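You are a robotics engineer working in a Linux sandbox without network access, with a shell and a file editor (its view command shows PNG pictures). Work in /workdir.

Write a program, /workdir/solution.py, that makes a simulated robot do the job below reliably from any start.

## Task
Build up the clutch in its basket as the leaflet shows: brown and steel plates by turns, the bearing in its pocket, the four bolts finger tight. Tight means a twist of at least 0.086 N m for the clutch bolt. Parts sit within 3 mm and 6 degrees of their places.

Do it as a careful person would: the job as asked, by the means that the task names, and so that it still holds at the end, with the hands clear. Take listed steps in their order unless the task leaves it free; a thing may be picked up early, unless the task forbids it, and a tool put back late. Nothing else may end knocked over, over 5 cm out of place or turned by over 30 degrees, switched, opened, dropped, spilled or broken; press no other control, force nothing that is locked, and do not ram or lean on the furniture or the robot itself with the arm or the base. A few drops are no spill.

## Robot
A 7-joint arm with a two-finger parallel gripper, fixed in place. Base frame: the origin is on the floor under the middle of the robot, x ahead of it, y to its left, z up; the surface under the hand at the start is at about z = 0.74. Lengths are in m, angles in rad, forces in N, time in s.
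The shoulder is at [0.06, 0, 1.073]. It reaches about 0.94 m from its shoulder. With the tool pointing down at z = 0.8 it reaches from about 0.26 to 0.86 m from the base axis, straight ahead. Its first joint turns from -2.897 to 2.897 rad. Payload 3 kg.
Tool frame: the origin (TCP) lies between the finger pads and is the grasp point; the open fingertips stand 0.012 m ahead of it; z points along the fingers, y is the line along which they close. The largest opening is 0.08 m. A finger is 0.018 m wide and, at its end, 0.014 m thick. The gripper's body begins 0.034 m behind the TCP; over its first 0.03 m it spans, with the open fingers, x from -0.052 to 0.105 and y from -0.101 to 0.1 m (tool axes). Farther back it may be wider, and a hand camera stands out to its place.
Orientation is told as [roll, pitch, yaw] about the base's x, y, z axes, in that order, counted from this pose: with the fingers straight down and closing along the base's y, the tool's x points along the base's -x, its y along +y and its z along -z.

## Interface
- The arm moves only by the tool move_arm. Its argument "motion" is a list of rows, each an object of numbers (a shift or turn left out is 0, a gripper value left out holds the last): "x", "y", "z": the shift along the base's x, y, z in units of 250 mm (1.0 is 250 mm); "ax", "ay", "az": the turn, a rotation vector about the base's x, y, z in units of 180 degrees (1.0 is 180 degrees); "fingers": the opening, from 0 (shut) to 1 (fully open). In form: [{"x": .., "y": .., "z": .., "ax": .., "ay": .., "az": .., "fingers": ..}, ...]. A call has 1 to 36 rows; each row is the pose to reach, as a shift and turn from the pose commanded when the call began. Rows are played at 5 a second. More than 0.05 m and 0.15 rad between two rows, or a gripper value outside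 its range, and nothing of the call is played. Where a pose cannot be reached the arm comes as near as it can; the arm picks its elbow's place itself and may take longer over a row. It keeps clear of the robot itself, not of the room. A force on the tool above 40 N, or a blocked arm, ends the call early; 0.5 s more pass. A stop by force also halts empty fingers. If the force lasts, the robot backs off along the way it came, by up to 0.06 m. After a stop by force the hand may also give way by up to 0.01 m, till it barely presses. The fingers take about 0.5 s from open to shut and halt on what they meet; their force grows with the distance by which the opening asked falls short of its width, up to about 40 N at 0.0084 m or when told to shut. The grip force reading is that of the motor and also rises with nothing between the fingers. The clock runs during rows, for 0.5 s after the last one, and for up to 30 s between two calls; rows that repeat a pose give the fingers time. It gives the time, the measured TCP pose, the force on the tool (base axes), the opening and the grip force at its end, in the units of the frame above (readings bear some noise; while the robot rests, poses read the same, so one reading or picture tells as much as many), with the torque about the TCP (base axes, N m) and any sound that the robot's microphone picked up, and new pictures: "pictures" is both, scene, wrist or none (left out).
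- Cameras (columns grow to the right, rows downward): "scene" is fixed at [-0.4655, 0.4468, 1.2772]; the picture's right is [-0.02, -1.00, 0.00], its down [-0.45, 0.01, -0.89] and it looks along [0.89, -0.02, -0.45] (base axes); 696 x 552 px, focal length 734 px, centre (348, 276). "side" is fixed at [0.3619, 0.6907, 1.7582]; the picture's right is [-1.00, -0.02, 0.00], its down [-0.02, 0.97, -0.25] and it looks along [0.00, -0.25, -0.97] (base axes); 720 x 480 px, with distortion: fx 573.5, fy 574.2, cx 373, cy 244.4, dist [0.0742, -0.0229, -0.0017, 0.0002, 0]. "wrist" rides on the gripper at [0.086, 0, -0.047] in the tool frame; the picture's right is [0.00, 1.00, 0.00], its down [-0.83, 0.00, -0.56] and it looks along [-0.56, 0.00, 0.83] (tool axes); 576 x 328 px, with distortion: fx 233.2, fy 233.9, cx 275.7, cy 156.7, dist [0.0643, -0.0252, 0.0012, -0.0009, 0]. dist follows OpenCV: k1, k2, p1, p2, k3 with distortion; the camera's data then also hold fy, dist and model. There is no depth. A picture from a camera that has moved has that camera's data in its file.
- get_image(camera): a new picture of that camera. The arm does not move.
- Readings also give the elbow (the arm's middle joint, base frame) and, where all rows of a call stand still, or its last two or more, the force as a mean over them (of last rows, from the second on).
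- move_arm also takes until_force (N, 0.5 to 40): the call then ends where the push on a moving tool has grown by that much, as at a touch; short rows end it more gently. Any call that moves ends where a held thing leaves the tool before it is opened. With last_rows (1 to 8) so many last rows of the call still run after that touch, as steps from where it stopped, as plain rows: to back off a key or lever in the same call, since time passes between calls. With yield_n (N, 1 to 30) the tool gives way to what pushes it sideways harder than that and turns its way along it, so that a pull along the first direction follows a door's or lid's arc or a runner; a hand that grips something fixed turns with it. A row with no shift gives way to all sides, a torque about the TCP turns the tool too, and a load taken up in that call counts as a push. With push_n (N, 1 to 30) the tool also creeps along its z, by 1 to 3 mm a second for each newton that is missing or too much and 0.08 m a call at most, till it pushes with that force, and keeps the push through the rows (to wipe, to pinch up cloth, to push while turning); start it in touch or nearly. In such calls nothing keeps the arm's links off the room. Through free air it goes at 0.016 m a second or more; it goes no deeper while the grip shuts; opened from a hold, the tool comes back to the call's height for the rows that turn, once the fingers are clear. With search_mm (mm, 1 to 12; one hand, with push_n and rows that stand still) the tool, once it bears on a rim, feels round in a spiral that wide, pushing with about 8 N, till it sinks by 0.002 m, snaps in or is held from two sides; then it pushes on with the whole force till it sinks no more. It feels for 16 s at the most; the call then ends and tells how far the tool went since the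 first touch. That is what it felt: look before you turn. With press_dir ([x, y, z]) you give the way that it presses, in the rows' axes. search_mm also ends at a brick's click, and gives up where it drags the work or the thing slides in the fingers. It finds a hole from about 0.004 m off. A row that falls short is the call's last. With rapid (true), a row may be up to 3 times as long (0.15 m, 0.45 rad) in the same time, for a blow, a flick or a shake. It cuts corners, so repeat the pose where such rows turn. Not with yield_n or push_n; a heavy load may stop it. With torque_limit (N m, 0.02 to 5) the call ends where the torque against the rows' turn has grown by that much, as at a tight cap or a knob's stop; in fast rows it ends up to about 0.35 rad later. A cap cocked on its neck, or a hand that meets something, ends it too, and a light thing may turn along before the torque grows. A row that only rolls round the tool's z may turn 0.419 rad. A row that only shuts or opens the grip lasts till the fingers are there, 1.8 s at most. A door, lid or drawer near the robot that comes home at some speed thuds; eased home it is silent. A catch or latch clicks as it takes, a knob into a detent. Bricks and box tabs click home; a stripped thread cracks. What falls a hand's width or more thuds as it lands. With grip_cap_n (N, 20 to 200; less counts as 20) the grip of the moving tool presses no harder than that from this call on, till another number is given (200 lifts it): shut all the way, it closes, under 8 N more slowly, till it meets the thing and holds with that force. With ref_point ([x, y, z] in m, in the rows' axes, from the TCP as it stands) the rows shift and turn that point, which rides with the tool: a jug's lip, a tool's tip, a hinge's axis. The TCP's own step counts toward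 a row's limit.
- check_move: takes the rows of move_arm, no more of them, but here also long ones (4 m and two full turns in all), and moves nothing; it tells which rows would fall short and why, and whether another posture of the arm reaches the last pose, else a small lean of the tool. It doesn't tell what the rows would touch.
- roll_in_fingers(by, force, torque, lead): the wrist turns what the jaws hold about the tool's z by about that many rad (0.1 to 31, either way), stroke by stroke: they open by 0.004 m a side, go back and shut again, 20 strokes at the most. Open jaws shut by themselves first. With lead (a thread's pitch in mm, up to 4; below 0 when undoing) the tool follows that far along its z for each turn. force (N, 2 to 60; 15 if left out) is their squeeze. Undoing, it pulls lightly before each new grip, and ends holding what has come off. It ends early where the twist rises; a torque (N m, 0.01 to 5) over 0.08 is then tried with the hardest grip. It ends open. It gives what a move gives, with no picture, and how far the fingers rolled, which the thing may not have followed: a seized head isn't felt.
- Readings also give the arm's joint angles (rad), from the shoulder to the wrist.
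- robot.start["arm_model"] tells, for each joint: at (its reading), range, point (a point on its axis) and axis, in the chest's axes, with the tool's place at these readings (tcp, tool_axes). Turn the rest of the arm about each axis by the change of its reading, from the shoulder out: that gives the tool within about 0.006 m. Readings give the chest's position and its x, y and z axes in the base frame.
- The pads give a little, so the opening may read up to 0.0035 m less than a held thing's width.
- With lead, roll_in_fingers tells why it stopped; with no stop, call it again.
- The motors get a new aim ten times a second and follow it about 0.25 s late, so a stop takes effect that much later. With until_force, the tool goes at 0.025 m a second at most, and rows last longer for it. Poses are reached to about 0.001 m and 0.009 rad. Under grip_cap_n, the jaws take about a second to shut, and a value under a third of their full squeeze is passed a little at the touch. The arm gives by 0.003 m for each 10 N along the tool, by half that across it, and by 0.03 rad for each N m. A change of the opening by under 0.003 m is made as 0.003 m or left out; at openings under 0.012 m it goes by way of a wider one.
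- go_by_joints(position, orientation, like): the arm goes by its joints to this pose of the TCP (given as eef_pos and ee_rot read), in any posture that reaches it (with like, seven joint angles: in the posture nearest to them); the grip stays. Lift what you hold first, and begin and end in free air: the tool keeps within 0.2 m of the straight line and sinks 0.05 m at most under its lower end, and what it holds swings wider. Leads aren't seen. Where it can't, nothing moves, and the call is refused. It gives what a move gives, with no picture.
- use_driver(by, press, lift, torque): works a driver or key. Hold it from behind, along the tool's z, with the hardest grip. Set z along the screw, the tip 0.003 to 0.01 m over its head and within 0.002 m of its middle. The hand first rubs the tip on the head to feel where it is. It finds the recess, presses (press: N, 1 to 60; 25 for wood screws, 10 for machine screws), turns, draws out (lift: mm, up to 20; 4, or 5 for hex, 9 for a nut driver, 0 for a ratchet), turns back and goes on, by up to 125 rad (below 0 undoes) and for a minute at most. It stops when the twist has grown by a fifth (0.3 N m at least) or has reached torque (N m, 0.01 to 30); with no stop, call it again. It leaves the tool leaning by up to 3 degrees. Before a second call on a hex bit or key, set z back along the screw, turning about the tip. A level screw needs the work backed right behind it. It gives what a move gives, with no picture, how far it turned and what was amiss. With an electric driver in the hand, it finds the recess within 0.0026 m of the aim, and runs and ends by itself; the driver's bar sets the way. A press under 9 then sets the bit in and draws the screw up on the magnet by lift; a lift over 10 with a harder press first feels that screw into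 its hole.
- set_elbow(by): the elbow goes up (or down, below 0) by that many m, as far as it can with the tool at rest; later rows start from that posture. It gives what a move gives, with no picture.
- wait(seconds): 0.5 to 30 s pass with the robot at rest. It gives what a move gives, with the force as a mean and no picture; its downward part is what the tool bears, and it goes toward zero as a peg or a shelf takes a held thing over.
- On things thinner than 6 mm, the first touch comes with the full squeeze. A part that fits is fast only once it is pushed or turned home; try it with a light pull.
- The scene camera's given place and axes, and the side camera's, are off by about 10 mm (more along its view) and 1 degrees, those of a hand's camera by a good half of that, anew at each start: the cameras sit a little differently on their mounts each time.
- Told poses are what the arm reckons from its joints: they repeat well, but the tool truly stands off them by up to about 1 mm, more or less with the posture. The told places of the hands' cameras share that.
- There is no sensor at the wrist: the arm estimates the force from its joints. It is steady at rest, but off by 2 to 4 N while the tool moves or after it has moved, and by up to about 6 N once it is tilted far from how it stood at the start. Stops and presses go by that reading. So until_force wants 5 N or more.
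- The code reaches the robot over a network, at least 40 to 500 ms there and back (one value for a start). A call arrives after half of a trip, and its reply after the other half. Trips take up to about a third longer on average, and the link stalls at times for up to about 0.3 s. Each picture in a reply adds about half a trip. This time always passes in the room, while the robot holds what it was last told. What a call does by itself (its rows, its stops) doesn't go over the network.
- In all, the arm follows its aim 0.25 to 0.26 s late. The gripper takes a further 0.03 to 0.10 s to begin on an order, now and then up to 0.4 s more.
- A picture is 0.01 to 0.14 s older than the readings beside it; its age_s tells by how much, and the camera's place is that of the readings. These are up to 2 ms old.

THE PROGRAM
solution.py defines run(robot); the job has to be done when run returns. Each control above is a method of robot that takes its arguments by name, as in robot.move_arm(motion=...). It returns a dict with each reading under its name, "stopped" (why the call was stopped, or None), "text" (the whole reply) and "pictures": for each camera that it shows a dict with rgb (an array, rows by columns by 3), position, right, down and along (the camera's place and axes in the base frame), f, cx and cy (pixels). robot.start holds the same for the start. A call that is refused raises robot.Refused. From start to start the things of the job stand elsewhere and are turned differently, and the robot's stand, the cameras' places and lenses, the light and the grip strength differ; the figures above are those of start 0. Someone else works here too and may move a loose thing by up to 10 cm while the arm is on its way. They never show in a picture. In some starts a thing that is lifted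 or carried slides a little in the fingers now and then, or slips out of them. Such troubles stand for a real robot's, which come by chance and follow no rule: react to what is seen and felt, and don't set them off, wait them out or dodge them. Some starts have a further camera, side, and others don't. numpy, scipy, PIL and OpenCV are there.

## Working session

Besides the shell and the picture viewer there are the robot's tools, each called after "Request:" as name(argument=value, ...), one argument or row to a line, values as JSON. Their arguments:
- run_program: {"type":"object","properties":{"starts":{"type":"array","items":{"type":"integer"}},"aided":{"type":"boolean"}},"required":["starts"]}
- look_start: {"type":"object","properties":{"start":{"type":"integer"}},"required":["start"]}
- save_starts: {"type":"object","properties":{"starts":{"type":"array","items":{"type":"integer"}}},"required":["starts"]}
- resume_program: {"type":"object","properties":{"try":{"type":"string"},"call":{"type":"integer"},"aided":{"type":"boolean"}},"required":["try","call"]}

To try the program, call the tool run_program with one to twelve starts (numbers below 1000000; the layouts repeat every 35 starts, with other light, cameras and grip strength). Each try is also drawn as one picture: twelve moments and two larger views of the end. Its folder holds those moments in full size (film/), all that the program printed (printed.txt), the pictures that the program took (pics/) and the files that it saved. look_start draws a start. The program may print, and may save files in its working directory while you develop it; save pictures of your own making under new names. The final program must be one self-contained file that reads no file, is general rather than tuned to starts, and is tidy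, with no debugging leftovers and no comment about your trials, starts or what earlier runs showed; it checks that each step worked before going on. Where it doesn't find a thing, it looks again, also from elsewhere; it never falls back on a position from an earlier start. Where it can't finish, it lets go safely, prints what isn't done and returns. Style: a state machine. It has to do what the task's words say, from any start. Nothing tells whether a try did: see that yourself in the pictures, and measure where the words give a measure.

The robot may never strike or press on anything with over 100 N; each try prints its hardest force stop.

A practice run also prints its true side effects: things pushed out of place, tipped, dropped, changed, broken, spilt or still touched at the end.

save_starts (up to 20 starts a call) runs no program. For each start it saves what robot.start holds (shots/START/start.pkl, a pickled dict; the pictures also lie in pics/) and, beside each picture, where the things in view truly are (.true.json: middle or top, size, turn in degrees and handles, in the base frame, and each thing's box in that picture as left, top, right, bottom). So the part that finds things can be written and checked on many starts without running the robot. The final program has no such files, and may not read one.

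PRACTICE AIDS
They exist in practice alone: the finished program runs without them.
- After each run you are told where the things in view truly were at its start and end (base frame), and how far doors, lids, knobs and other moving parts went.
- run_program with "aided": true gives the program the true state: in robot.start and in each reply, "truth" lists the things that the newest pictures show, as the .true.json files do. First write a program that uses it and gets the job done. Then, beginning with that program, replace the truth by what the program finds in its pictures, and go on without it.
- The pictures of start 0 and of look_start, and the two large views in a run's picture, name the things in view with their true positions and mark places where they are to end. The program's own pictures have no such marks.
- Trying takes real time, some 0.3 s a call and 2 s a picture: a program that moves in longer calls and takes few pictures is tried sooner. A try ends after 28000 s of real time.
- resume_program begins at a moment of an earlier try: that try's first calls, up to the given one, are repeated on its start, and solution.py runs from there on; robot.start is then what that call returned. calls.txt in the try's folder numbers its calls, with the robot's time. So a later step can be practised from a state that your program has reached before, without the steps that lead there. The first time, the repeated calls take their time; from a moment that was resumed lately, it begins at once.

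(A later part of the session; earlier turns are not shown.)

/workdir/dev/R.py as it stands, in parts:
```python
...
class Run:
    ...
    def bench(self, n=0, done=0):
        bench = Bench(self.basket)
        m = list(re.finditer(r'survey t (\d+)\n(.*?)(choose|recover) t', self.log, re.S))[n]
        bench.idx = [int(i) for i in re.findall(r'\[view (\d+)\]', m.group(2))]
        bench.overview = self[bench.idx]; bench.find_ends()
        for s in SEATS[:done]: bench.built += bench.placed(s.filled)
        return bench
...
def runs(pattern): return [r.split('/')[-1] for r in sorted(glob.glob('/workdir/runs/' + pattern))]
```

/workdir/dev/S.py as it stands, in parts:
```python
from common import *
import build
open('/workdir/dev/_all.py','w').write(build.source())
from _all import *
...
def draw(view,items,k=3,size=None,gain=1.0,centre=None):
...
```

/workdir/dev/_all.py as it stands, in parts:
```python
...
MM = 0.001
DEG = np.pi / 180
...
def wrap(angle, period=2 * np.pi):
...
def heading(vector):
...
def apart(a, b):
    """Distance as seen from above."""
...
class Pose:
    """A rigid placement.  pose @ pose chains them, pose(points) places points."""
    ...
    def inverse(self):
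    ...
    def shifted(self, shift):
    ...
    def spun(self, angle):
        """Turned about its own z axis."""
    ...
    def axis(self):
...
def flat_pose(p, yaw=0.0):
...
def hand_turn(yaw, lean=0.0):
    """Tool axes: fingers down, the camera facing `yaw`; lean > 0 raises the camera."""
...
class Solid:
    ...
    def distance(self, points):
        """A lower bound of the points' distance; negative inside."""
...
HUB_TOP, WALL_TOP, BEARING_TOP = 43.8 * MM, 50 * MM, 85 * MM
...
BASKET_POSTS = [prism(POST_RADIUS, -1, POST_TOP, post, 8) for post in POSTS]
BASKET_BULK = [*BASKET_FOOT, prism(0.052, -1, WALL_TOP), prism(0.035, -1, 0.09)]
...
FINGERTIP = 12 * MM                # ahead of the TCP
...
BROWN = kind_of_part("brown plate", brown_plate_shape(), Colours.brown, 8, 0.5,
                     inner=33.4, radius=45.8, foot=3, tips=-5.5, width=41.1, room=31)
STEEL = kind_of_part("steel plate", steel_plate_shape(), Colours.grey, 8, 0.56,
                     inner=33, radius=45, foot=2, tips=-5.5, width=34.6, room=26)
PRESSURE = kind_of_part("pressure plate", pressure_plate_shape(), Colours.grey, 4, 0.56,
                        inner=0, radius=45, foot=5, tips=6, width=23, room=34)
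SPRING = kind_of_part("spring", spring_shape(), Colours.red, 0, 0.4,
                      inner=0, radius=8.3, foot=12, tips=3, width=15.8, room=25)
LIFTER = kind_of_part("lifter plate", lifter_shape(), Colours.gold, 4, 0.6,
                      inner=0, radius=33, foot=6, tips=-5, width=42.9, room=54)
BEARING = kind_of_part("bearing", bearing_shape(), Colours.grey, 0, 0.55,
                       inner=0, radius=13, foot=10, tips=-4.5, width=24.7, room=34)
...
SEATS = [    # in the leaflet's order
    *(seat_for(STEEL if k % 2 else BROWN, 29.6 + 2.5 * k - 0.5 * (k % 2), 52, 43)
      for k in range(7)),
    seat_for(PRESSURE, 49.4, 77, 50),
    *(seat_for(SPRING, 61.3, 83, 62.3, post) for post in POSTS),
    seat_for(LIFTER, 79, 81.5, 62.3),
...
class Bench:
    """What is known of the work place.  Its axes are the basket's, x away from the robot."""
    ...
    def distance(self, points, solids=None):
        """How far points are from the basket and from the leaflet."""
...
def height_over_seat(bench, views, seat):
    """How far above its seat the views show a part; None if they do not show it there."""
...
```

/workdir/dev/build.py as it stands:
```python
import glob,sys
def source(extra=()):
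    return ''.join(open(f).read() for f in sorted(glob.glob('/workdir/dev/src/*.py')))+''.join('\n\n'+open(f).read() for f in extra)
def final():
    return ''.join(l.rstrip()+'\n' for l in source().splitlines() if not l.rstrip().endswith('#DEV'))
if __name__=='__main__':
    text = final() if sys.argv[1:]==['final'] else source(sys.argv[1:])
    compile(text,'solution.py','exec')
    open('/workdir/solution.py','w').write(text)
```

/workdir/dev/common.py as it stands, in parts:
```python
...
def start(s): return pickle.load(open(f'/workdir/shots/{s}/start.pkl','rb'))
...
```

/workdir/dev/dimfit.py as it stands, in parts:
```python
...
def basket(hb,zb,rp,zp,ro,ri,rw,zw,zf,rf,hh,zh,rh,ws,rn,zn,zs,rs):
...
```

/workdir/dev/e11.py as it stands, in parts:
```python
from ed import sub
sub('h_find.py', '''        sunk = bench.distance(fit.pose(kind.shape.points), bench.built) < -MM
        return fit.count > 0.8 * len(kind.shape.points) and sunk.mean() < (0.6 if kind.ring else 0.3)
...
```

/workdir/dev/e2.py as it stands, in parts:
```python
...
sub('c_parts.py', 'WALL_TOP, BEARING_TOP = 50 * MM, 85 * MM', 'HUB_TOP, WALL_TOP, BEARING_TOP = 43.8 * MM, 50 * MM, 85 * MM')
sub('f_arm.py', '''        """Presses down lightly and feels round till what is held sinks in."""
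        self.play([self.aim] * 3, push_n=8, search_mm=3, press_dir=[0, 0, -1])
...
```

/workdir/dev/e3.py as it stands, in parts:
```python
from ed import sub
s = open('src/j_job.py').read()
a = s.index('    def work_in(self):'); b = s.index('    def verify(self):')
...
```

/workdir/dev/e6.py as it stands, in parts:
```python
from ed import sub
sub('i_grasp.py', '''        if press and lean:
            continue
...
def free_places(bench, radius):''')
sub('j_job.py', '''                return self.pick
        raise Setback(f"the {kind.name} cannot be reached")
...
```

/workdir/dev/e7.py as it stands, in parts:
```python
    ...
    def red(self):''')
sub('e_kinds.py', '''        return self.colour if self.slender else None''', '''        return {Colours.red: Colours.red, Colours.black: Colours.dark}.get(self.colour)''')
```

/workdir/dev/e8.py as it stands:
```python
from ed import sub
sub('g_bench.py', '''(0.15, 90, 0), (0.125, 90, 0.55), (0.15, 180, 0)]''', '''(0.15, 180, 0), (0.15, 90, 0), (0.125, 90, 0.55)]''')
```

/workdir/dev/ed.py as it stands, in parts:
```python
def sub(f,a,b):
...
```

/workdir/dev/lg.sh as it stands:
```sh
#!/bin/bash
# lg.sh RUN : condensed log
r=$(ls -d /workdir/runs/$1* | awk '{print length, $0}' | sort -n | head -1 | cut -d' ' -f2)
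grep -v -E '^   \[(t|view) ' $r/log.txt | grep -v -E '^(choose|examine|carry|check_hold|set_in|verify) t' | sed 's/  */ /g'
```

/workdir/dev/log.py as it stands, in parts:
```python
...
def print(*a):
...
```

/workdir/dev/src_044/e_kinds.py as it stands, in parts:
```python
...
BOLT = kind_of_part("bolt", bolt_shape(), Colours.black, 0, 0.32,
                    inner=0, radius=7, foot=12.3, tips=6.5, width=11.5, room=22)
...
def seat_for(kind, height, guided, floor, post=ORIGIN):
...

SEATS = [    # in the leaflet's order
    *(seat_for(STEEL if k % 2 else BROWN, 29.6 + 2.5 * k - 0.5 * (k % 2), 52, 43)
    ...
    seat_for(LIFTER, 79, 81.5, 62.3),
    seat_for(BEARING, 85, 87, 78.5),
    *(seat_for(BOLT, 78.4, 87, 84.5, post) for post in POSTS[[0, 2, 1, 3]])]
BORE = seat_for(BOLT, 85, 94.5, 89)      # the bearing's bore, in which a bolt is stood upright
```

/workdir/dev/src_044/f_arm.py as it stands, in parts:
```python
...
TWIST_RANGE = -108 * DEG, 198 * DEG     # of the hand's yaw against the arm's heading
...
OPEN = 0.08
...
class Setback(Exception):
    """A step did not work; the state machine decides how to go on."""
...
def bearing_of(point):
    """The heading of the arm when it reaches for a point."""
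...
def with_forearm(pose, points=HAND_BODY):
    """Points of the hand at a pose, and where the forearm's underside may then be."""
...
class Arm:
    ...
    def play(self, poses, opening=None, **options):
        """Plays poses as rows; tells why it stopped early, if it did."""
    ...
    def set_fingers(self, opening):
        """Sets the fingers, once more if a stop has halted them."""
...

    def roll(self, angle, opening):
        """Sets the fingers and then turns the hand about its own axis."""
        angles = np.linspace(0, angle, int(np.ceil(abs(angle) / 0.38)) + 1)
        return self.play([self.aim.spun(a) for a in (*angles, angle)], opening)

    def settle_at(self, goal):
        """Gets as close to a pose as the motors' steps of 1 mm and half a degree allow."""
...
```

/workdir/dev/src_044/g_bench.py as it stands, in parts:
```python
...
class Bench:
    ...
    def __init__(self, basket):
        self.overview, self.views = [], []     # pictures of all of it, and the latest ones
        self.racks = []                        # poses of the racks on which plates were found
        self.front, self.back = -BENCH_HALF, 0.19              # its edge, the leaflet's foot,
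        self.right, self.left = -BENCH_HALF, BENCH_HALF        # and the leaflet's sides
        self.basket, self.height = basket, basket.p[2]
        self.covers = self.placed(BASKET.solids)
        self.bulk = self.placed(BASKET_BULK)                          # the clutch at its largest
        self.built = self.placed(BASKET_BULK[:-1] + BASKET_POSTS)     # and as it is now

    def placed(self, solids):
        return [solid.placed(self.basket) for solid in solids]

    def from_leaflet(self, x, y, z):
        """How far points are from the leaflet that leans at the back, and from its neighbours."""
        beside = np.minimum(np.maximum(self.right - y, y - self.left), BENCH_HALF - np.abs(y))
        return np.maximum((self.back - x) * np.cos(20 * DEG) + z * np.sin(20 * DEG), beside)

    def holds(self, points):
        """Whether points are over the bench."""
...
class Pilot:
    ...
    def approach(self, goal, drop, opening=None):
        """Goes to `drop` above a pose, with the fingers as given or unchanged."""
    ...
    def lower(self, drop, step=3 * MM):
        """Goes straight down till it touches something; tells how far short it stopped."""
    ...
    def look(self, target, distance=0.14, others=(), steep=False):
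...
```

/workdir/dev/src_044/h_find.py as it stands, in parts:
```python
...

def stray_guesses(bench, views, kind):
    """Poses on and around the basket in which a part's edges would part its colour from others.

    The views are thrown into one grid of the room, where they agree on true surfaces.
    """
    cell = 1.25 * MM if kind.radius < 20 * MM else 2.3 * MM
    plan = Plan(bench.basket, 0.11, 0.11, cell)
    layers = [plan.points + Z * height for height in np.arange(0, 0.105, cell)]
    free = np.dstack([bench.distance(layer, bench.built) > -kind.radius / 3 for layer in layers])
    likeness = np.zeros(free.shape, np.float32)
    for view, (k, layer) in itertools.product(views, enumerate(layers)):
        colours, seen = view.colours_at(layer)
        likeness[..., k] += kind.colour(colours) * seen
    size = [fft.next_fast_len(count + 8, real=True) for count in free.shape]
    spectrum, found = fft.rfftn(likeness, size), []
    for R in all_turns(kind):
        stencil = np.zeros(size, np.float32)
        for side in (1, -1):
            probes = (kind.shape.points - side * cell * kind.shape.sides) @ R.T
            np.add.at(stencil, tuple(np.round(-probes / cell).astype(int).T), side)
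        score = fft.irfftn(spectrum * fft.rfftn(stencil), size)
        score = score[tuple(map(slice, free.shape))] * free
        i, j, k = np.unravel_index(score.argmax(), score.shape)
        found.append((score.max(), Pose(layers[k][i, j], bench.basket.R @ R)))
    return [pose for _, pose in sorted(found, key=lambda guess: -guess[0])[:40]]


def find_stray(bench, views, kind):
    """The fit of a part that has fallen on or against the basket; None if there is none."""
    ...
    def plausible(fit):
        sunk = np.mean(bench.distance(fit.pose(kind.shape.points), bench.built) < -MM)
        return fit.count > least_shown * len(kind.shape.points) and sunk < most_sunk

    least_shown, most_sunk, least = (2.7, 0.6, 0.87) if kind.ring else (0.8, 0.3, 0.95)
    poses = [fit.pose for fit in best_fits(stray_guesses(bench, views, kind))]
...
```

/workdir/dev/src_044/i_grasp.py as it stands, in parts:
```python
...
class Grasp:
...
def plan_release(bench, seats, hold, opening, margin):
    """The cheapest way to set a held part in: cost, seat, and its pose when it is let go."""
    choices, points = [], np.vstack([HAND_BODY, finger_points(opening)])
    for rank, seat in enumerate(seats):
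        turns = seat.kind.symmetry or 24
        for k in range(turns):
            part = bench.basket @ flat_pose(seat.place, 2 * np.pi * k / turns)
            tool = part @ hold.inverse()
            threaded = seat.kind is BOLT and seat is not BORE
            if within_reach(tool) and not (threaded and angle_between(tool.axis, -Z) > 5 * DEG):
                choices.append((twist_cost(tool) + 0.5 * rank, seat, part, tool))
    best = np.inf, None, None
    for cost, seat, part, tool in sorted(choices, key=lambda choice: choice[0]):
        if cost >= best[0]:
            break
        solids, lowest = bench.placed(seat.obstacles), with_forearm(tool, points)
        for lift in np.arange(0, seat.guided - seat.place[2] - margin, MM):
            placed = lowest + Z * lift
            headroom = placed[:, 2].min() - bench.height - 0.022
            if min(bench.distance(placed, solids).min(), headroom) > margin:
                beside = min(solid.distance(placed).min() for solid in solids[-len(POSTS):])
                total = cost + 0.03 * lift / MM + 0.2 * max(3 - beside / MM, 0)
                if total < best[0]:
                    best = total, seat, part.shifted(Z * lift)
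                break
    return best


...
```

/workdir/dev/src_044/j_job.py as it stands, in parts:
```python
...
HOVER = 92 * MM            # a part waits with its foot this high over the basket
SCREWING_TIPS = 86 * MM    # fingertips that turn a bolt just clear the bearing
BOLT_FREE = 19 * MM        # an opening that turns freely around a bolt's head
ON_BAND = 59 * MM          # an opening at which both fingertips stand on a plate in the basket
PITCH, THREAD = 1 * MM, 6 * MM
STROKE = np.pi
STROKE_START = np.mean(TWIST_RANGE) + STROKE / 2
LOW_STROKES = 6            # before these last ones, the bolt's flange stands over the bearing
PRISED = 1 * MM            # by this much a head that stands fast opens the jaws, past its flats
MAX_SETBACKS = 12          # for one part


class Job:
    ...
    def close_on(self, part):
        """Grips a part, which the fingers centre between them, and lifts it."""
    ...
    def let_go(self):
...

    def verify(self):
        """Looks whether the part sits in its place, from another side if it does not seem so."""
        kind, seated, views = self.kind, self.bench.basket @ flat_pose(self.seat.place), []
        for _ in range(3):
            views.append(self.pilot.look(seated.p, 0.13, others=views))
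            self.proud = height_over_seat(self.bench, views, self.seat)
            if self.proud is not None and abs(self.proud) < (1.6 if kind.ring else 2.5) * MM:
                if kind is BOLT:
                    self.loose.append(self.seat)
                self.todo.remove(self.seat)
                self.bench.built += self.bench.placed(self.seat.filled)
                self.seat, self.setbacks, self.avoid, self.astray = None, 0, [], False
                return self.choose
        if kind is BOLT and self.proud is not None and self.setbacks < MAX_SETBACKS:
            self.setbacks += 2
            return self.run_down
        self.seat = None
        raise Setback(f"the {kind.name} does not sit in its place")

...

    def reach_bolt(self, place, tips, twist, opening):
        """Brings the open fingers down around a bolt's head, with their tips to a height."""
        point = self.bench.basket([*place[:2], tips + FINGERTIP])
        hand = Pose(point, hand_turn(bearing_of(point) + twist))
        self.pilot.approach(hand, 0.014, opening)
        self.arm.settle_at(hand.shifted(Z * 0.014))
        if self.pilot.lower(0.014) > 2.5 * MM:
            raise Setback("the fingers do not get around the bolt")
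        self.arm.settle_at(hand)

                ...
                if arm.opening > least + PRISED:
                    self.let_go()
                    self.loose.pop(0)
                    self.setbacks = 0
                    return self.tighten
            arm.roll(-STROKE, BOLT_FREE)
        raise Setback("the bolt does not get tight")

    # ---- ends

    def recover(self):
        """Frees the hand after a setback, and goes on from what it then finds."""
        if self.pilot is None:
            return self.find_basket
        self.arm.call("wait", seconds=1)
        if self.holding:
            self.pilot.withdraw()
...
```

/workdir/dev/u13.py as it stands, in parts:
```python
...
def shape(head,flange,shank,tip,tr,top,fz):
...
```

```bash
cd /workdir/dev; cat > z9.py <<'EOF'
import re, glob, numpy as np
for f in sorted(glob.glob('/workdir/runs/04[5]*/log.txt')+glob.glob('/workdir/runs/039*/log.txt')):
    t = open(f).read()
    blocks = re.split(r'\ntighten t', t)[1:]
    out = []
    for b in blocks:
        ws = [float(w) for w in re.findall(r'tighten w ([\d.]+)', b)]
        fz = [float(x) for x in re.findall(r'F \[[-\d.]+, [-\d.]+, ([-\d.]+),', b)]
        if ws: out.append('%d:%s F%.0f' % (len(ws), '/'.join('%.1f' % w for w in ws[-4:]), max(fz)))
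    g = re.findall(r'w 1[01]\.\d g (\d+)', t)
    print(f.split('/')[-2], 'g', g[-1] if g else '', ' '.join(out))
EOF
python3 z9.py
```

```text
039_start113 g 38 26:10.9/10.9/11.7/12.2 F1 22:10.9/10.9/11.4/12.0 F2 23:10.9/10.9/11.4/12.0 F2 23:10.9/10.9/11.7/12.0 F1
039_start114 g 27 27:11.1/11.1/11.8/12.2 F5 23:11.1/11.1/11.8/12.2 F3 22:10.9/11.1/11.6/12.0 F2 22:11.1/11.1/11.9/12.3 F2
039_start115 g 37 23:10.8/11.0/11.3/11.9 F3 31:10.8/11.0/11.5/12.2 F3 26:10.8/11.0/11.3/11.9 F3 23:10.8/11.0/11.5/12.2 F2
039_start116 g  
039_start117 g  
039_start118 g 25 21:11.2/11.2/11.9/12.5 F-0 21:10.9/11.2/11.2/12.2 F0 22:10.9/11.2/11.2/12.2 F1 21:10.9/11.2/11.2/12.2 F0
039_start119 g 23 22:11.2/11.2/12.0/12.3 F2 21:10.9/11.2/11.5/12.2 F2 22:10.9/11.1/11.4/12.2 F1 22:10.9/11.2/11.8/12.3 F1
039_start120 g 39 
039_start121 g 34 21:10.8/11.1/11.1/12.2 F2 20:10.8/11.1/11.6/12.2 F2 25:10.8/11.1/11.6/12.4 F2 21:11.1/11.1/11.9/12.2 F2
039_start122 g 36 23:10.9/11.0/11.7/12.0 F2 28:11.0/11.4/11.8/12.2 F4 23:10.9/10.9/11.5/12.0 F2 24:10.9/11.4/11.8/12.2 F2
039_start123 g 28 21:11.2/11.2/11.9/12.3 F1 22:10.9/10.9/11.9/12.3 F2 22:10.9/10.9/11.9/12.3 F3 23:10.9/11.2/11.5/12.3 F2
039_start136 g 28 21:10.9/10.9/11.3/12.1 F2 24:10.9/10.9/11.7/12.5 F2 22:10.9/10.9/11.7/12.1 F1 22:10.9/11.3/11.7/12.1 F3
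045_start140 g 36 22:10.9/10.9/11.2/12.2 F3 42:10.9/11.6/11.9/12.2 F6 24:10.9/11.2/11.9/12.2 F2 36:10.9/11.6/11.9/12.2 F4
045_start141 g 40 30:11.0/10.7/11.5/12.0 F0 18:11.0/10.7/11.5/12.3 F0 26:10.7/11.0/11.5/12.0 F1 21:10.7/10.7/11.5/12.0 F1
045_start143 g 36 23:11.1/11.2/11.7/12.1 F-0 25:10.9/11.1/11.6/12.1 F0 23:10.9/11.1/11.6/12.1 F0 23:10.9/10.9/11.7/12.2 F0
045_start144 g 20 23:11.2/11.3/11.7/12.3 F5 18:11.1/11.1/11.1/11.1 F17 18:11.2/11.1/11.1/11.1 F11 7:11.1/11.2/11.3/12.2 F13 22:11.1/11.3/12.0/12.5 F2 9:11.1/11.2/11.6/12.3 F1
045_start159 g 42 23:10.8/10.8/11.6/12.2 F1 22:10.8/10.8/11.4/12.0 F1 23:10.8/10.6/11.4/12.0 F1 23:10.8/10.8/11.4/12.2 F1
045_start160 g 39 21:10.9/10.9/11.8/12.0 F0 32:10.9/10.9/11.3/12.0 F1 21:10.9/10.9/11.8/12.0 F0 27:10.7/10.9/11.3/12.2 F0
045_start161 g 41 24:10.9/11.1/11.6/12.0 F1 24:10.9/10.7/11.4/11.8 F1 24:10.8/11.1/11.3/12.2 F1 24:10.8/10.7/11.4/11.8 F0
045_start162 g 23 22:10.9/11.3/11.7/12.5 F3 18:10.9/10.9/11.3/12.5 F3 22:10.9/10.9/11.3/12.5 F3 23:10.9/10.9/11.3/12.1 F3
045_start164 g 20 21:11.2/11.2/11.6/12.3 F5 21:11.0/11.2/11.8/12.5 F5 22:11.0/11.2/11.6/12.3 F4 21:11.0/11.0/11.4/12.2 F4
045_start165 g 35 22:10.9/10.9/11.2/12.0 F2 22:10.9/10.9/11.7/12.0 F3 23:10.9/10.9/11.7/12.2 F2 23:10.9/10.9/11.7/12.0 F2
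045_start167 g 27 24:11.2/11.2/11.5/12.2 F2 20:10.9/11.2/11.8/12.2 F2 22:10.9/11.2/11.8/12.2 F2 21:10.9/10.9/11.5/12.2 F2
045_start173 g 39 32:10.8/10.8/11.5/12.0 F1 22:10.9/10.9/11.5/12.0 F2 23:10.8/10.9/11.2/11.8 F2 23:10.6/10.6/10.9/11.7 F2
```

```bash
cd /workdir/dev; cat > z9.py <<'EOF'
from R import *
import io, contextlib
seat = [s for s in SEATS if s.kind is BEARING][0]
for name in runs('045*') + runs('039*'):
    try: r = Run(name)
    except Exception: continue
    b = Bench(r.basket)
    out = []
    for m in re.finditer(r'run_down t \d+\n(?:   .*\n)*verify t (\d+)\n((?:   .*\n)*)', r.log):
        idx = [int(i) for i in re.findall(r'\[view (\d+)\]', m.group(2))]
        if not idx: continue
        s = io.StringIO()
        with contextlib.redirect_stdout(s): h = height_over_seat(b, r[idx[:1]], seat)
        q = re.search(r'q ([\d.]+) n (\d+)', s.getvalue())
        out.append('%s/%s:%s' % (q.group(1), q.group(2), 'None' if h is None else '%.1f' % (h * 1e3)))
    print(name, ' '.join(out))
EOF
timeout 560 python3 z9.py
```

```text
045_start140 0.74/80:0.4 0.69/80:0.8 0.69/80:0.0 0.36/80:None
045_start141 0.75/80:-0.1 0.68/80:0.8 0.65/80:-0.0 0.83/80:-0.6
045_start143 0.69/80:0.5 0.55/80:0.1 0.63/80:-0.0 0.76/80:0.4
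045_start144 0.74/80:0.5 0.79/80:0.8 0.72/80:0.8 0.83/80:0.2
045_start159 0.74/80:0.6 0.69/80:0.2 0.76/80:0.7 0.82/80:-0.5
045_start160 0.76/80:-0.0 0.70/80:0.3 0.76/80:-0.0 0.81/80:-0.7
045_start161 0.70/80:0.5 0.73/80:0.4 0.74/80:0.9 0.84/80:0.1
045_start162 0.76/80:-0.1 0.71/80:0.3 0.70/80:0.1 0.81/80:0.4
045_start164 0.70/80:-0.1 0.67/80:0.9 0.75/80:0.9 0.81/80:0.2
045_start165 0.74/80:0.6 0.72/80:1.1 0.73/80:0.0 0.78/80:0.2
045_start167 0.79/80:0.4 0.73/80:-0.7 0.77/80:0.9 0.85/80:0.2
045_start173 0.68/80:0.2 0.69/80:0.7 0.71/80:1.9 0.79/80:0.7
039_start113 0.74/80:-0.5 0.74/80:0.3 0.76/80:1.0 0.81/80:0.0
039_start114 0.75/80:0.6 0.70/80:-0.2 0.71/80:0.1 0.82/80:-0.9
039_start115 0.78/80:-0.6 0.78/80:1.2 0.73/80:0.8 0.84/80:0.2
039_start116 
039_start117 
039_start118 0.79/80:-0.1 0.71/80:0.4 0.74/80:0.0 0.81/80:-0.6
039_start119 0.61/80:0.8 0.65/80:-0.2 0.47/80:None 0.76/80:-0.2
039_start120 0.74/80:-0.1 0.73/80:-0.0 0.77/80:0.9
039_start121 0.67/80:0.2 0.70/80:1.0 0.70/80:0.2 0.81/80:0.8
039_start122 0.72/80:1.1 0.72/80:1.0 0.73/80:1.2 0.77/80:0.5
039_start123 0.72/80:1.7 0.68/80:1.7 0.76/80:1.0 0.76/80:0.7
039_start136 0.67/80:0.2 0.66/80:-0.0 0.69/80:0.1 0.78/80:0.3
```

```bash
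cd /workdir/dev; cat > e12.py <<'EOF'
from ed import sub
sub('f_arm.py', '''    def roll(self, angle, opening):
        """Sets the fingers and then turns the hand about its own axis."""
        angles = np.linspace(0, angle, int(np.ceil(abs(angle) / 0.38)) + 1)
        return self.play([self.aim.spun(a) for a in (*angles, angle)], opening)
''', '''    def roll(self, angle, opening, aside=0.0):
        """Sets the fingers, then turns the hand about its axis or one `aside` of it along x."""
        pivot, step = self.aim @ Pose(X * aside), 0.14 if aside else 0.38
        angles = np.linspace(0, angle, int(np.ceil(abs(angle) / step)) + 1)
        return self.play([pivot.spun(a) @ Pose(-X * aside) for a in (*angles, angle)], opening)
''')
sub('e_kinds.py', '''SEATS = [    # in the leaflet's order''', '''BEARING_SEAT = seat_for(BEARING, 85, 87, 78.5)
SEATS = [    # in the leaflet's order''')
sub('e_kinds.py', '''    seat_for(BEARING, 85, 87, 78.5),
''', '''    BEARING_SEAT,
''')
sub('g_bench.py', '''        self.bulk = self.placed(BASKET_BULK)                          # the clutch at its largest
        self.built = self.placed(BASKET_BULK[:-1] + BASKET_POSTS)     # and as it is now

    def placed(self, solids):
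        return [solid.placed(self.basket) for solid in solids]
''', '''        self.bulk = self.placed(BASKET_BULK)   # the clutch at its largest
        self.note_missing(SEATS)

    def placed(self, solids):
        return [solid.placed(self.basket) for solid in solids]

    def note_missing(self, seats):
        """Notes the room that the clutch takes up, and its bolts' heads, without these parts."""
        filled = [(seat.kind, solid) for seat in SEATS if seat not in seats for solid in seat.filled]
        self.built = self.placed(BASKET_BULK[:-1] + BASKET_POSTS + [solid for _, solid in filled])
        self.heads = self.placed(solid for kind, solid in filled if kind is BOLT)
''')
sub('i_grasp.py', "solids, lowest = bench.placed(seat.obstacles), with_forearm(tool, points)", "solids, lowest = bench.heads + bench.placed(seat.obstacles), with_forearm(tool, points)")
sub('j_job.py', '''SCREWING_TIPS = 86 * MM    # fingertips that turn a bolt just clear the bearing
BOLT_FREE = 19 * MM        # an opening that turns freely around a bolt's head
ON_BAND = 59 * MM          # an opening at which both fingertips stand on a plate in the basket
PITCH, THREAD = 1 * MM, 6 * MM
STROKE = np.pi
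STROKE_START = np.mean(TWIST_RANGE) + STROKE / 2
LOW_STROKES = 6            # before these last ones, the bolt's flange stands over the bearing
PRISED''', '''ON_BAND = 59 * MM          # an opening at which both fingertips stand on a plate in the basket
BOLT_FREE = 19 * MM        # an opening that turns freely around a bolt's head
PITCH, THREAD = 1 * MM, 6 * MM
HIGH_TIPS = 88 * MM        # fingertips at this height sweep over the bearing,
LAST_THREAD = 1.5 * MM     # and can screw a bolt in till so much is left
LOW_TIPS = 85 * MM         # from there on they stay beside the bearing:
OFF_CENTRE = 4.5 * MM      # they hold the head so far from their middle,
FLAT = 60 * DEG            # and turn it by one of its flats at a time
PRISED''')
sub('j_job.py', '''    def verify(self):
        """Looks whether the part sits in its place, from another side if it does not seem so."""
        kind, seated, views = self.kind, self.bench.basket @ flat_pose(self.seat.place), []
        for _ in range(3):
            views.append(self.pilot.look(seated.p, 0.13, others=views))
            self.proud = height_over_seat(self.bench, views, self.seat)
            if self.proud is not None and abs(self.proud) < (1.6 if kind.ring else 2.5) * MM:
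                if kind is BOLT:
                    self.loose.append(self.seat)
                self.todo.remove(self.seat)
                self.bench.built += self.bench.placed(self.seat.filled)
                self.seat, self.setbacks, self.avoid, self.astray = None, 0, [], False
                return self.choose
        if kind is BOLT and self.proud is not None and self.setbacks < MAX_SETBACKS:
''', '''    def sits_in(self, seat):
        """Whether a part sits in its place; looks from other sides if it does not seem so."""
        views = []
        for _ in range(3):
            views.append(self.pilot.look(self.bench.basket(seat.place), 0.13, others=views))
            self.proud = height_over_seat(self.bench, views, seat)
            if self.proud is not None and abs(self.proud) < (1.6 if seat.kind.ring else 2.5) * MM:
                return True
        return False

    def verify(self):
        kind = self.kind
        if self.sits_in(self.seat):
            if kind is BOLT:
                self.loose.append(self.seat)
            self.todo.remove(self.seat)
            self.bench.note_missing(self.todo)
            self.seat, self.setbacks, self.avoid, self.astray = None, 0, [], False
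            return self.check_bearing if kind is BOLT else self.choose
        if kind is BOLT and self.proud is not None and self.setbacks < MAX_SETBACKS:
''')
src = open('src/j_job.py').read()
a = src.index('    def reach_bolt(self'); b = src.index('    # ---- ends')
src = src[:a] + '''    def reach_bolt(self, place, tips, twist, opening, aside=0.0):
        """Brings the open fingers down around a bolt's head, with their tips to a height."""
        point = self.bench.basket([*place[:2], tips + FINGERTIP])
        hand = Pose(point, hand_turn(bearing_of(point) + twist)) @ Pose(-X * aside)
        self.pilot.approach(hand, 0.014, opening)
        self.arm.settle_at(hand.shifted(Z * 0.014))
        if self.pilot.lower(0.014) > 2.5 * MM:
            raise Setback("the fingers do not get around the bolt")
        self.arm.settle_at(hand)

    def centre_bolt(self):
        """Centres the bolt that stands in the bearing by two crossed grips, and lifts it."""
        arm = self.arm
        self.reach_bolt(BORE.place, BEARING_TOP + BOLT.tips, -45 * DEG, BOLT.room)
        arm.set_fingers(0)
        centre = [*arm.pose.p[:2], self.bench.height + BEARING_TOP]
        arm.roll(-90 * DEG, BOLT.room)
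        self.part = flat_pose(centre, arm.pose.yaw)
        self.grasp = Grasp(Pose(), BOLT.room, BOLT.width, 0, True)
        self.close_on(self.part)
        return self.carry

    def run_down(self):
        """Screws the bolt in to just short of its seat: by half turns, then flat by flat."""
        arm, place = self.arm, self.seat.place
        self.reach_bolt(place, HIGH_TIPS, np.mean(TWIST_RANGE) + np.pi / 2, BOLT_FREE)
        for _ in range(round(2 * (self.proud - LAST_THREAD) / PITCH)):
            stopped = arm.roll(np.pi, 0)
            print(f"   stroke w {arm.opening * 1e3:.1f} F {arm.reply['ft_force']} off {self.bench.basket.inverse()(arm.pose.p) * 1e3} q {arm.reply['joint angles']}")  #DEV
            if stopped or arm.opening < BOLT.width / 2 or arm.roll(-np.pi, BOLT_FREE):
                break
        self.let_go()
        self.turn_flats(place, 6, FLAT)
        self.let_go()
        return self.verify

    def turn_flats(self, place, count, step):
        """Turns a bolt on by some flats, in steps; tells whether it got tight.

        Then it stands fast, and its head prises the hardest grip open.
        """
        arm, least, middle = self.arm, OPEN, np.mean(TWIST_RANGE)
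        head = self.bench.basket(place)
        outward = heading(head - self.bench.basket.p) - bearing_of(head)
        twist = middle + wrap(outward - middle, np.pi)
        aside = OFF_CENTRE * np.cos(twist - outward)
        self.reach_bolt(place, LOW_TIPS, twist + FLAT / 2, BOLT_FREE, aside)
        for _ in range(count):
            for _ in range(round(FLAT / step)):
                if arm.roll(step, 0, aside) or arm.opening < BOLT.width / 2:
                    raise Setback("the fingers lost the bolt's head")
                print(f"   tighten w {arm.opening * 1e3:.1f} torque {arm.reply['ft_torque'][2]} F {arm.reply['ft_force']} off {(self.bench.basket.inverse()(arm.pose(X * aside)) - place) * 1e3}")  #DEV
                least = min(least, arm.opening)
                if arm.opening > least + PRISED:
                    return True
            if arm.roll(-FLAT, BOLT_FREE, aside):
                raise Setback(f"the hand met something: {arm.reply['stopped']}")
        return False

    def tighten(self):
        if not self.loose:
            return self.check_bearing
        if not self.turn_flats(self.loose[0].place, 18, 10 * DEG):
            raise Setback("the bolt does not get tight")
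        self.loose.pop(0)
        self.setbacks = 0
        self.let_go()
        return self.tighten

    def check_bearing(self):
        """Looks whether the bearing has stayed in its pocket while bolts were turned."""
        if not self.sits_in(BEARING_SEAT):
            self.todo.insert(0, BEARING_SEAT)
            self.bench.note_missing(self.todo)
            self.astray = True
            raise Setback("the bearing has left its pocket")
        return self.choose if self.todo or self.loose else self.finish

''' + src[b:]
open('src/j_job.py', 'w').write(src)
EOF
python3 e12.py; cat resume.py done.py; cat ../runs/045_start144/calls.txt | head -5; grep -n -E 'set_in t|run_down t|^tighten t' ../runs/045_start144/log.txt | tail -16
```

```text
_run = run
def run(robot):
    r = robot.wait(seconds=0.5)
    r['pictures'] = robot.get_image(camera='wrist')['pictures']
    class R:
        start = r
        def __getattr__(self, k): return getattr(robot, k)
    _init, _find = Job.__init__, Job.find_basket
    def init(self, robot):
        _init(self, robot); self.todo = self.todo[DONE:UNTIL]
    def find_basket(self):
        nxt = _find(self)
        for s in SEATS[:DONE]: self.bench.built += self.bench.placed(s.filled)
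        self.bench.racks = [self.bench.basket @ flat_pose([r[0] * MM, r[1] * MM, 0], sum(r[2:]) * DEG) for r in RACKS]
        return nxt
    Job.__init__, Job.find_basket = init, find_basket
    if 'FIRST' in globals():
        _survey = Job.survey
        def survey(self):
            Job.survey = _survey; _survey(self)
            return getattr(self, FIRST)
        Job.survey = survey
    _run(R())
DONE, UNTIL, RACKS = 17, 99, ((-147,-2,90),(-120,-227),(0,-227),(-57,222))
1 5.6 s move_arm
2 5.8 s get_image
3 10.4 s move_arm
4 10.7 s get_image
5 15.3 s move_arm
761:set_in t 919
784:set_in t 947
790:run_down t 953
876:set_in t 1107
898:set_in t 1135
904:run_down t 1140
993:set_in t 1314
1012:set_in t 1336
1020:run_down t 1345
1066:tighten t 1433
1122:tighten t 1477
1174:tighten t 1524
1227:tighten t 1571
1251:tighten t 1595
1304:tighten t 1637
1329:tighten t 1658
```

```bash
cd /workdir/dev; ./lg.sh 045_start160 | awk '/release at.*twist/{l=$0} {print}' | grep -n -B8 -A1 Setback | grep -v -E 'stroke|measure bolt q 0.[0-2]' | cut -c1-170 | head -70
```

```text
307- seated q 0.62 n 44 off [-0.39 -0.44 -0.67 0.2 -0.07 -0. ]
308- measure bolt q 0.57 at [ 136.18 -125.42 7.43] tilt 101.0
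309-plan t 1112
310- grasp cost 3.11 own 0.00 final False twist 110 lean 0 r 686 yaw 115 room 21 obstruction 0.00 tips 1.5
311-pick t 1112
312- hover q 0.48 n 56 moved [ 0.06 -0.11 0.03 -0.12 -0.34 0.19]
313-put_down t 1125
314:Setback: the arm was stopped on its way: stopped in row 3: the held thing left the tool; the commanded pose is now the measured one
315-recover t 1127
316-search_basket t 1131
317- stray bolt q 0.48 n 111 at [-17.61 -18.04 78.89] tilt 4.2
318-plan t 1154
319- grasp cost 0.05 own 0.00 final True twist 35 lean 4 r 555 yaw 53 room 22 obstruction 0.00 tips 84.5
320-pick t 1154
321- hover q 0.32 n 32 moved [ 0.12 0.17 0.01 0.04 -0.06 0.03]
322:Setback: the hand was stopped on its way up: stopped in row 4: the held thing left the tool; the commanded pose is now the measured one
323-recover t 1184
324-search_basket t 1188
325- stray bolt q 0.32 n 74 at [-17.94 16.77 82.33] tilt 157.5
326-plan t 1209
327- grasp cost 5.23 own 2.10 final False twist 118 lean 20 r 565 yaw 139 room 22 obstruction 0.00 tips 70.6
328-pick t 1209
329- hover q 0.22 n 20 moved [ 0.05 -0.06 -0.03 0.18 0.05 -0.23]
330:Setback: the hand was stopped on its way up: stopped in row 4: the held thing left the tool; the commanded pose is now the measured one
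331-recover t 1240
332-search_basket t 1244
333- stray bolt q 0.56 n 124 at [17.62 17.58 78.9 ] tilt 1.5
334-plan t 1263
335- grasp cost 0.03 own 0.00 final True twist 46 lean 2 r 599 yaw 65 room 22 obstruction 0.00 tips 84.8
336-pick t 1263
337- hover q 0.55 n 19 moved [-0.05 -0.13 -0.05 0.11 -0.09 -0.01]
338:Setback: the hand was stopped on its way up: stopped in row 4: the held thing left the tool; the commanded pose is now the measured one
339-recover t 1288
340-search_basket t 1292
341- stray bolt q 0.55 n 112 at [17.84 17.47 78.72] tilt 2.6
342-plan t 1314
343- grasp cost 0.08 own 0.00 final True twist 17 lean 3 r 598 yaw 37 room 22 obstruction 0.00 tips 84.3
344-pick t 1314
345- hover q 0.50 n 17 moved [-0.04 0.18 0.05 -0.03 0.06 0. ]
346:Setback: the hand was stopped on its way up: stopped in row 4: the held thing left the tool; the commanded pose is now the measured one
347-recover t 1339
```

```bash
cd /workdir/dev; cat > e13.py <<'EOF'
from ed import sub
sub('h_find.py', '''        sunk = np.mean(bench.distance(fit.pose(kind.shape.points), bench.built) < -MM)
        return fit.count > least_shown * len(kind.shape.points) and sunk < most_sunk
''', '''        sunk = np.mean(bench.distance(fit.pose(kind.shape.points), bench.built) < -MM)
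        shown = fit.count / len(kind.shape.points)
        return shown > least_shown and sunk < most_sunk and has_place(bench, kind, fit.pose.p)
''')
sub('h_find.py', '''    free = np.dstack([bench.distance(layer, bench.built) > -kind.radius / 3 for layer in layers])
''', '''    free = np.dstack([has_place(bench, kind, layer) for layer in layers])
''')
sub('h_find.py', '''def stray_guesses(bench''', '''def has_place(bench, kind, points):
    """Whether a part's middle can be at points, or would be within what is built already."""
    return bench.distance(points, bench.built) > -kind.radius / 3


def stray_guesses(bench''')
EOF
python3 e13.py
sed -i 's/for s in SEATS\[:done\]: bench.built += bench.placed(s.filled)/bench.note_missing(SEATS[done:])/' R.py
sed -i 's/for s in SEATS\[:DONE\]: self.bench.built += self.bench.placed(s.filled)/self.bench.note_missing(SEATS[DONE:])/' resume.py
cat > z9.py <<'EOF'
from R import *
KINDS = {k.name: k for k in (BROWN, STEEL, PRESSURE, SPRING, LIFTER, BEARING, BOLT)}
for name in runs('045*') + runs('039*') + runs('038*'):
    r = Run(name)
    for m in re.finditer(r'search_basket t (\d+)\n((?:   .*\n)*)', r.log):
        idx = [int(i) for i in re.findall(r'\[view (\d+)\]', m.group(2))]
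        if len(idx) < 5: continue
        before = r.log[:m.start()]
        done = len(re.findall(r'verify t \d+\n(?:   .*\n)*choose', before))
        kind = SEATS[done].kind
        if kind.ring: continue
        b = r.bench(0, done)
        if kind is SPRING:
            rel = [np.array([float(x) for x in s.split()]) * MM for s in re.findall(r'release at \[([^\]]*)\]', before)]
            ok = re.findall(r'release at \[([^\]]*)\](?:(?!release at).*\n)*?.*seated q.*\nchoose', before)[8:]
            ok = [np.array([float(x) for x in s.split()]) * MM for s in ok]
            b.note_missing([s for s in SEATS[8:] if not (s.kind is SPRING and any(apart(s.place, o) < 0.005 for o in ok))])
        print(name, m.group(1), done, kind.name, 'was', re.findall(r'stray (.*)', m.group(2)))
        f = find_stray(b, r[idx], kind)
        print('      ->', f is not None)
EOF
timeout 570 python3 z9.py
```

```text
045_start141 531 7 pressure plate was ['pressure plate q 0.78 n 605 at [109.66  19.51   4.88] tilt 0.1']
   stray pressure plate q 0.78 n 605 at [109.66  19.52   4.88] tilt 0.1
      -> True
045_start141 638 9 spring was ['spring q 0.70 n 203 at [-97.    99.09  11.53] tilt 2.0']
   stray spring q 0.69 n 203 at [-96.96  99.05  11.58] tilt 2.1
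      -> True
045_start159 1064 16 bolt was ['bolt q 0.53 n 250 at [ 87.58 -92.91   7.08] tilt 100.8']
   stray bolt q 0.51 n 250 at [ 87.58 -92.92   7.06] tilt 101.1
      -> True
045_start160 1131 17 bolt was ['bolt q 0.48 n 111 at [-17.61 -18.04  78.89] tilt 4.2']
   stray bolt q 0.28 n 159 at [-18.42 -16.7   88.24] tilt 164.7
      -> False
045_start160 1188 17 bolt was ['bolt q 0.32 n 74 at [-17.94  16.77  82.33] tilt 157.5']
   stray bolt q 0.29 n 178 at [-16.81  15.96  88.38] tilt 162.6
      -> False
045_start160 1244 17 bolt was ['bolt q 0.56 n 124 at [17.62 17.58 78.9 ] tilt 1.5']
   stray bolt q 0.28 n 141 at [-19.21  16.89  87.77] tilt 161.5
      -> False
045_start160 1292 17 bolt was ['bolt q 0.55 n 112 at [17.84 17.47 78.72] tilt 2.6']
   stray bolt q 0.27 n 142 at [-17.08 -17.88  87.81] tilt 171.1
      -> False
045_start160 1344 17 bolt was ['bolt q 0.30 n 148 at [-16.43 -17.2   87.64] tilt 160.2']
   stray bolt q 0.30 n 139 at [-16.58 -17.43  87.4 ] tilt 160.3
      -> False
039_start120 1047 16 bolt was ['bolt q 0.62 n 258 at [ 47.79 -75.53   7.65] tilt 101.3']
   stray bolt q 0.59 n 257 at [ 47.78 -75.55   7.63] tilt 101.1
      -> True
039_start120 1396 17 bolt was ['bolt q 0.24 n 204 at [-7.13 -3.9  90.54] tilt 121.7']
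   stray bolt q 0.30 n 158 at [-17.49  16.84  88.15] tilt 168.9
      -> False
039_start120 1500 17 bolt was ['bolt q 0.23 n 201 at [-6.8  -3.89 90.44] tilt 122.2']
   stray bolt q 0.31 n 156 at [-17.26  16.67  87.97] tilt 167.6
      -> True
039_start120 1811 17 bolt was ['bolt q 0.25 n 183 at [-0.83  2.62 86.27] tilt 65.6']
   stray bolt q 0.32 n 163 at [-17.87  16.65  88.19] tilt 164.6
      -> True
039_start120 1980 17 bolt was ['bolt q 0.24 n 210 at [-3.92  0.33 88.07] tilt 58.7']
   stray bolt q 0.34 n 144 at [-17.53  16.33  87.59] tilt 160.6
      -> True
039_start120 2148 17 bolt was ['bolt q 0.26 n 201 at [-0.58  2.63 86.7 ] tilt 66.2']
   stray bolt q 0.30 n 152 at [-17.98  15.9   87.95] tilt 160.5
      -> False
039_start121 446 8 spring was ['spring q 0.75 n 298 at [-25.42  90.58  11.95] tilt 0.1']
   stray spring q 0.75 n 298 at [-25.42  90.57  11.84] tilt 0.3
      -> True
038_start101 706 13 bearing was ['bearing q 0.35 n 400 at [  7.13 -15.49  92.08] tilt 39.6']
   stray bearing q 0.36 n 400 at [  5.95 -15.4   92.12] tilt 39.6
      -> False
038_start101 779 13 bearing was ['bearing q 0.34 n 237 at [-23.19 -19.1   77.4 ] tilt 53.2']
   stray bearing q 0.33 n 237 at [-23.35 -19.    77.25] tilt 52.6
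      -> False
038_start101 885 13 bearing was ['bearing q 0.33 n 305 at [-17.13  36.56  60.61] tilt 45.0']
   stray bearing q 0.29 n 367 at [-26.26 -13.89  85.5 ] tilt 60.0
      -> False
038_start101 979 13 bearing was ['bearing q 0.29 n 343 at [-27.4  -17.86  80.59] tilt 54.5']
   stray bearing q 0.30 n 299 at [-26.4  -18.97  84.9 ] tilt 57.5
      -> False
038_start101 1082 13 bearing was ['bearing q 0.33 n 237 at [-23.5  -19.01  77.38] tilt 53.8']
   stray bearing q 0.33 n 237 at [-23.53 -19.03  77.28] tilt 53.6
      -> False
038_start101 1174 13 bearing was ['bearing q 0.29 n 366 at [-26.11 -13.87  85.58] tilt 58.2']
   stray bearing q 0.33 n 200 at [-9.28 15.4  78.46] tilt 95.2
      -> False
038_start101 1272 13 bearing was ['bearing q 0.30 n 189 at [ 18.71 -19.56  71.63] tilt 91.9']
   stray bearing q 0.28 n 321 at [ 22.8  -23.79  82.79] tilt 91.3
      -> False
038_start101 1445 13 bearing was ['bearing q 0.31 n 219 at [-18.73  10.02  77.03] tilt 59.3']
   stray bearing q 0.35 n 227 at [18.69 -7.81 81.74] tilt 80.1
      -> False
038_start101 1550 13 bearing was ['bearing q 0.31 n 220 at [-10.98  12.09  82.49] tilt 76.3']
   stray bearing q 0.32 n 225 at [-9.58 14.33 78.99] tilt 92.5
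      -> False
038_start101 1656 13 bearing was ['bearing q 0.26 n 286 at [ 23.33 -25.98  68.65] tilt 71.2']
   stray bearing q 0.30 n 162 at [-4.52 30.75 59.67] tilt 54.5
      -> False
038_start101 1761 13 bearing was ['bearing q 0.31 n 279 at [-23.27 -15.44  78.32] tilt 58.2']
   stray bearing q 0.32 n 268 at [-25.26 -18.73  77.23] tilt 56.0
      -> False
038_start104 1238 17 bolt was ['bolt q 0.67 n 297 at [-10.5  -75.25   7.44] tilt 102.7']
   stray bolt q 0.61 n 299 at [-10.44 -75.31   7.3 ] tilt 104.0
      -> True
038_start93 774 15 bolt was ['bolt q 0.62 n 238 at [-25.47 -66.07   8.83] tilt 113.6']
   stray bolt q 0.64 n 237 at [-25.5  -66.06   8.79] tilt 113.6
      -> True
```

```bash
cd /workdir/dev; cat > e13.py <<'EOF'
from ed import sub
sub('h_find.py', '''        shown = fit.count / len(kind.shape.points)
        return shown > least_shown and sunk < most_sunk and has_place(bench, kind, fit.pose.p)
''', '''        return (fit.count > least_shown * len(kind.shape.points) and sunk < most_sunk
                and has_place(bench, kind, fit.pose(Z * kind.tips)))
''')
EOF
python3 e13.py; sed -i 's/if kind.ring: continue/if kind is not BOLT: continue/' z9.py; timeout 570 python3 z9.py | cut -c1-130
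```

```text
045_start159 1064 16 bolt was ['bolt q 0.53 n 250 at [ 87.58 -92.91   7.08] tilt 100.8']
   stray bolt q 0.51 n 250 at [ 87.58 -92.92   7.06] tilt 101.1
      -> True
045_start160 1131 17 bolt was ['bolt q 0.48 n 111 at [-17.61 -18.04  78.89] tilt 4.2']
   stray bolt q 0.22 n 148 at [-17.42 -18.12  80.65] tilt 21.6
      -> False
045_start160 1188 17 bolt was ['bolt q 0.32 n 74 at [-17.94  16.77  82.33] tilt 157.5']
   stray bolt q 0.23 n 186 at [-17.54 -17.97  83.54] tilt 9.7
      -> False
045_start160 1244 17 bolt was ['bolt q 0.56 n 124 at [17.62 17.58 78.9 ] tilt 1.5']
   stray bolt q 0.22 n 237 at [-3.33 -3.96 91.01] tilt 49.2
      -> False
045_start160 1292 17 bolt was ['bolt q 0.55 n 112 at [17.84 17.47 78.72] tilt 2.6']
   stray bolt q 0.21 n 190 at [-16.97 -18.61  84.44] tilt 43.6
      -> False
045_start160 1344 17 bolt was ['bolt q 0.30 n 148 at [-16.43 -17.2   87.64] tilt 160.2']
   stray bolt q 0.26 n 148 at [-18.59 -18.06  81.49] tilt 32.6
      -> False
039_start120 1047 16 bolt was ['bolt q 0.62 n 258 at [ 47.79 -75.53   7.65] tilt 101.3']
   stray bolt q 0.59 n 257 at [ 47.78 -75.55   7.63] tilt 101.1
      -> True
039_start120 1396 17 bolt was ['bolt q 0.24 n 204 at [-7.13 -3.9  90.54] tilt 121.7']
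   stray bolt q 0.25 n 181 at [-5.27 -2.59 88.98] tilt 124.7
      -> False
039_start120 1500 17 bolt was ['bolt q 0.23 n 201 at [-6.8  -3.89 90.44] tilt 122.2']
   stray bolt q 0.23 n 182 at [-5.31 -2.88 89.15] tilt 124.6
      -> False
039_start120 1811 17 bolt was ['bolt q 0.25 n 183 at [-0.83  2.62 86.27] tilt 65.6']
   stray bolt q 0.27 n 204 at [-1.73 -2.99 86.98] tilt 66.3
      -> False
039_start120 1980 17 bolt was ['bolt q 0.24 n 210 at [-3.92  0.33 88.07] tilt 58.7']
   stray bolt q 0.24 n 197 at [-6.54 -3.5  89.91] tilt 120.4
      -> False
039_start120 2148 17 bolt was ['bolt q 0.26 n 201 at [-0.58  2.63 86.7 ] tilt 66.2']
   stray bolt q 0.25 n 202 at [-6.97  1.86 90.01] tilt 121.7
      -> False
038_start104 1238 17 bolt was ['bolt q 0.67 n 297 at [-10.5  -75.25   7.44] tilt 102.7']
   stray bolt q 0.61 n 299 at [-10.44 -75.31   7.3 ] tilt 104.0
      -> True
038_start93 774 15 bolt was ['bolt q 0.62 n 238 at [-25.47 -66.07   8.83] tilt 113.6']
   stray bolt q 0.64 n 237 at [-25.5  -66.06   8.79] tilt 113.6
      -> True
```

```bash
cd /workdir/dev; python3 build.py log.py
```

```text
(no output)
```

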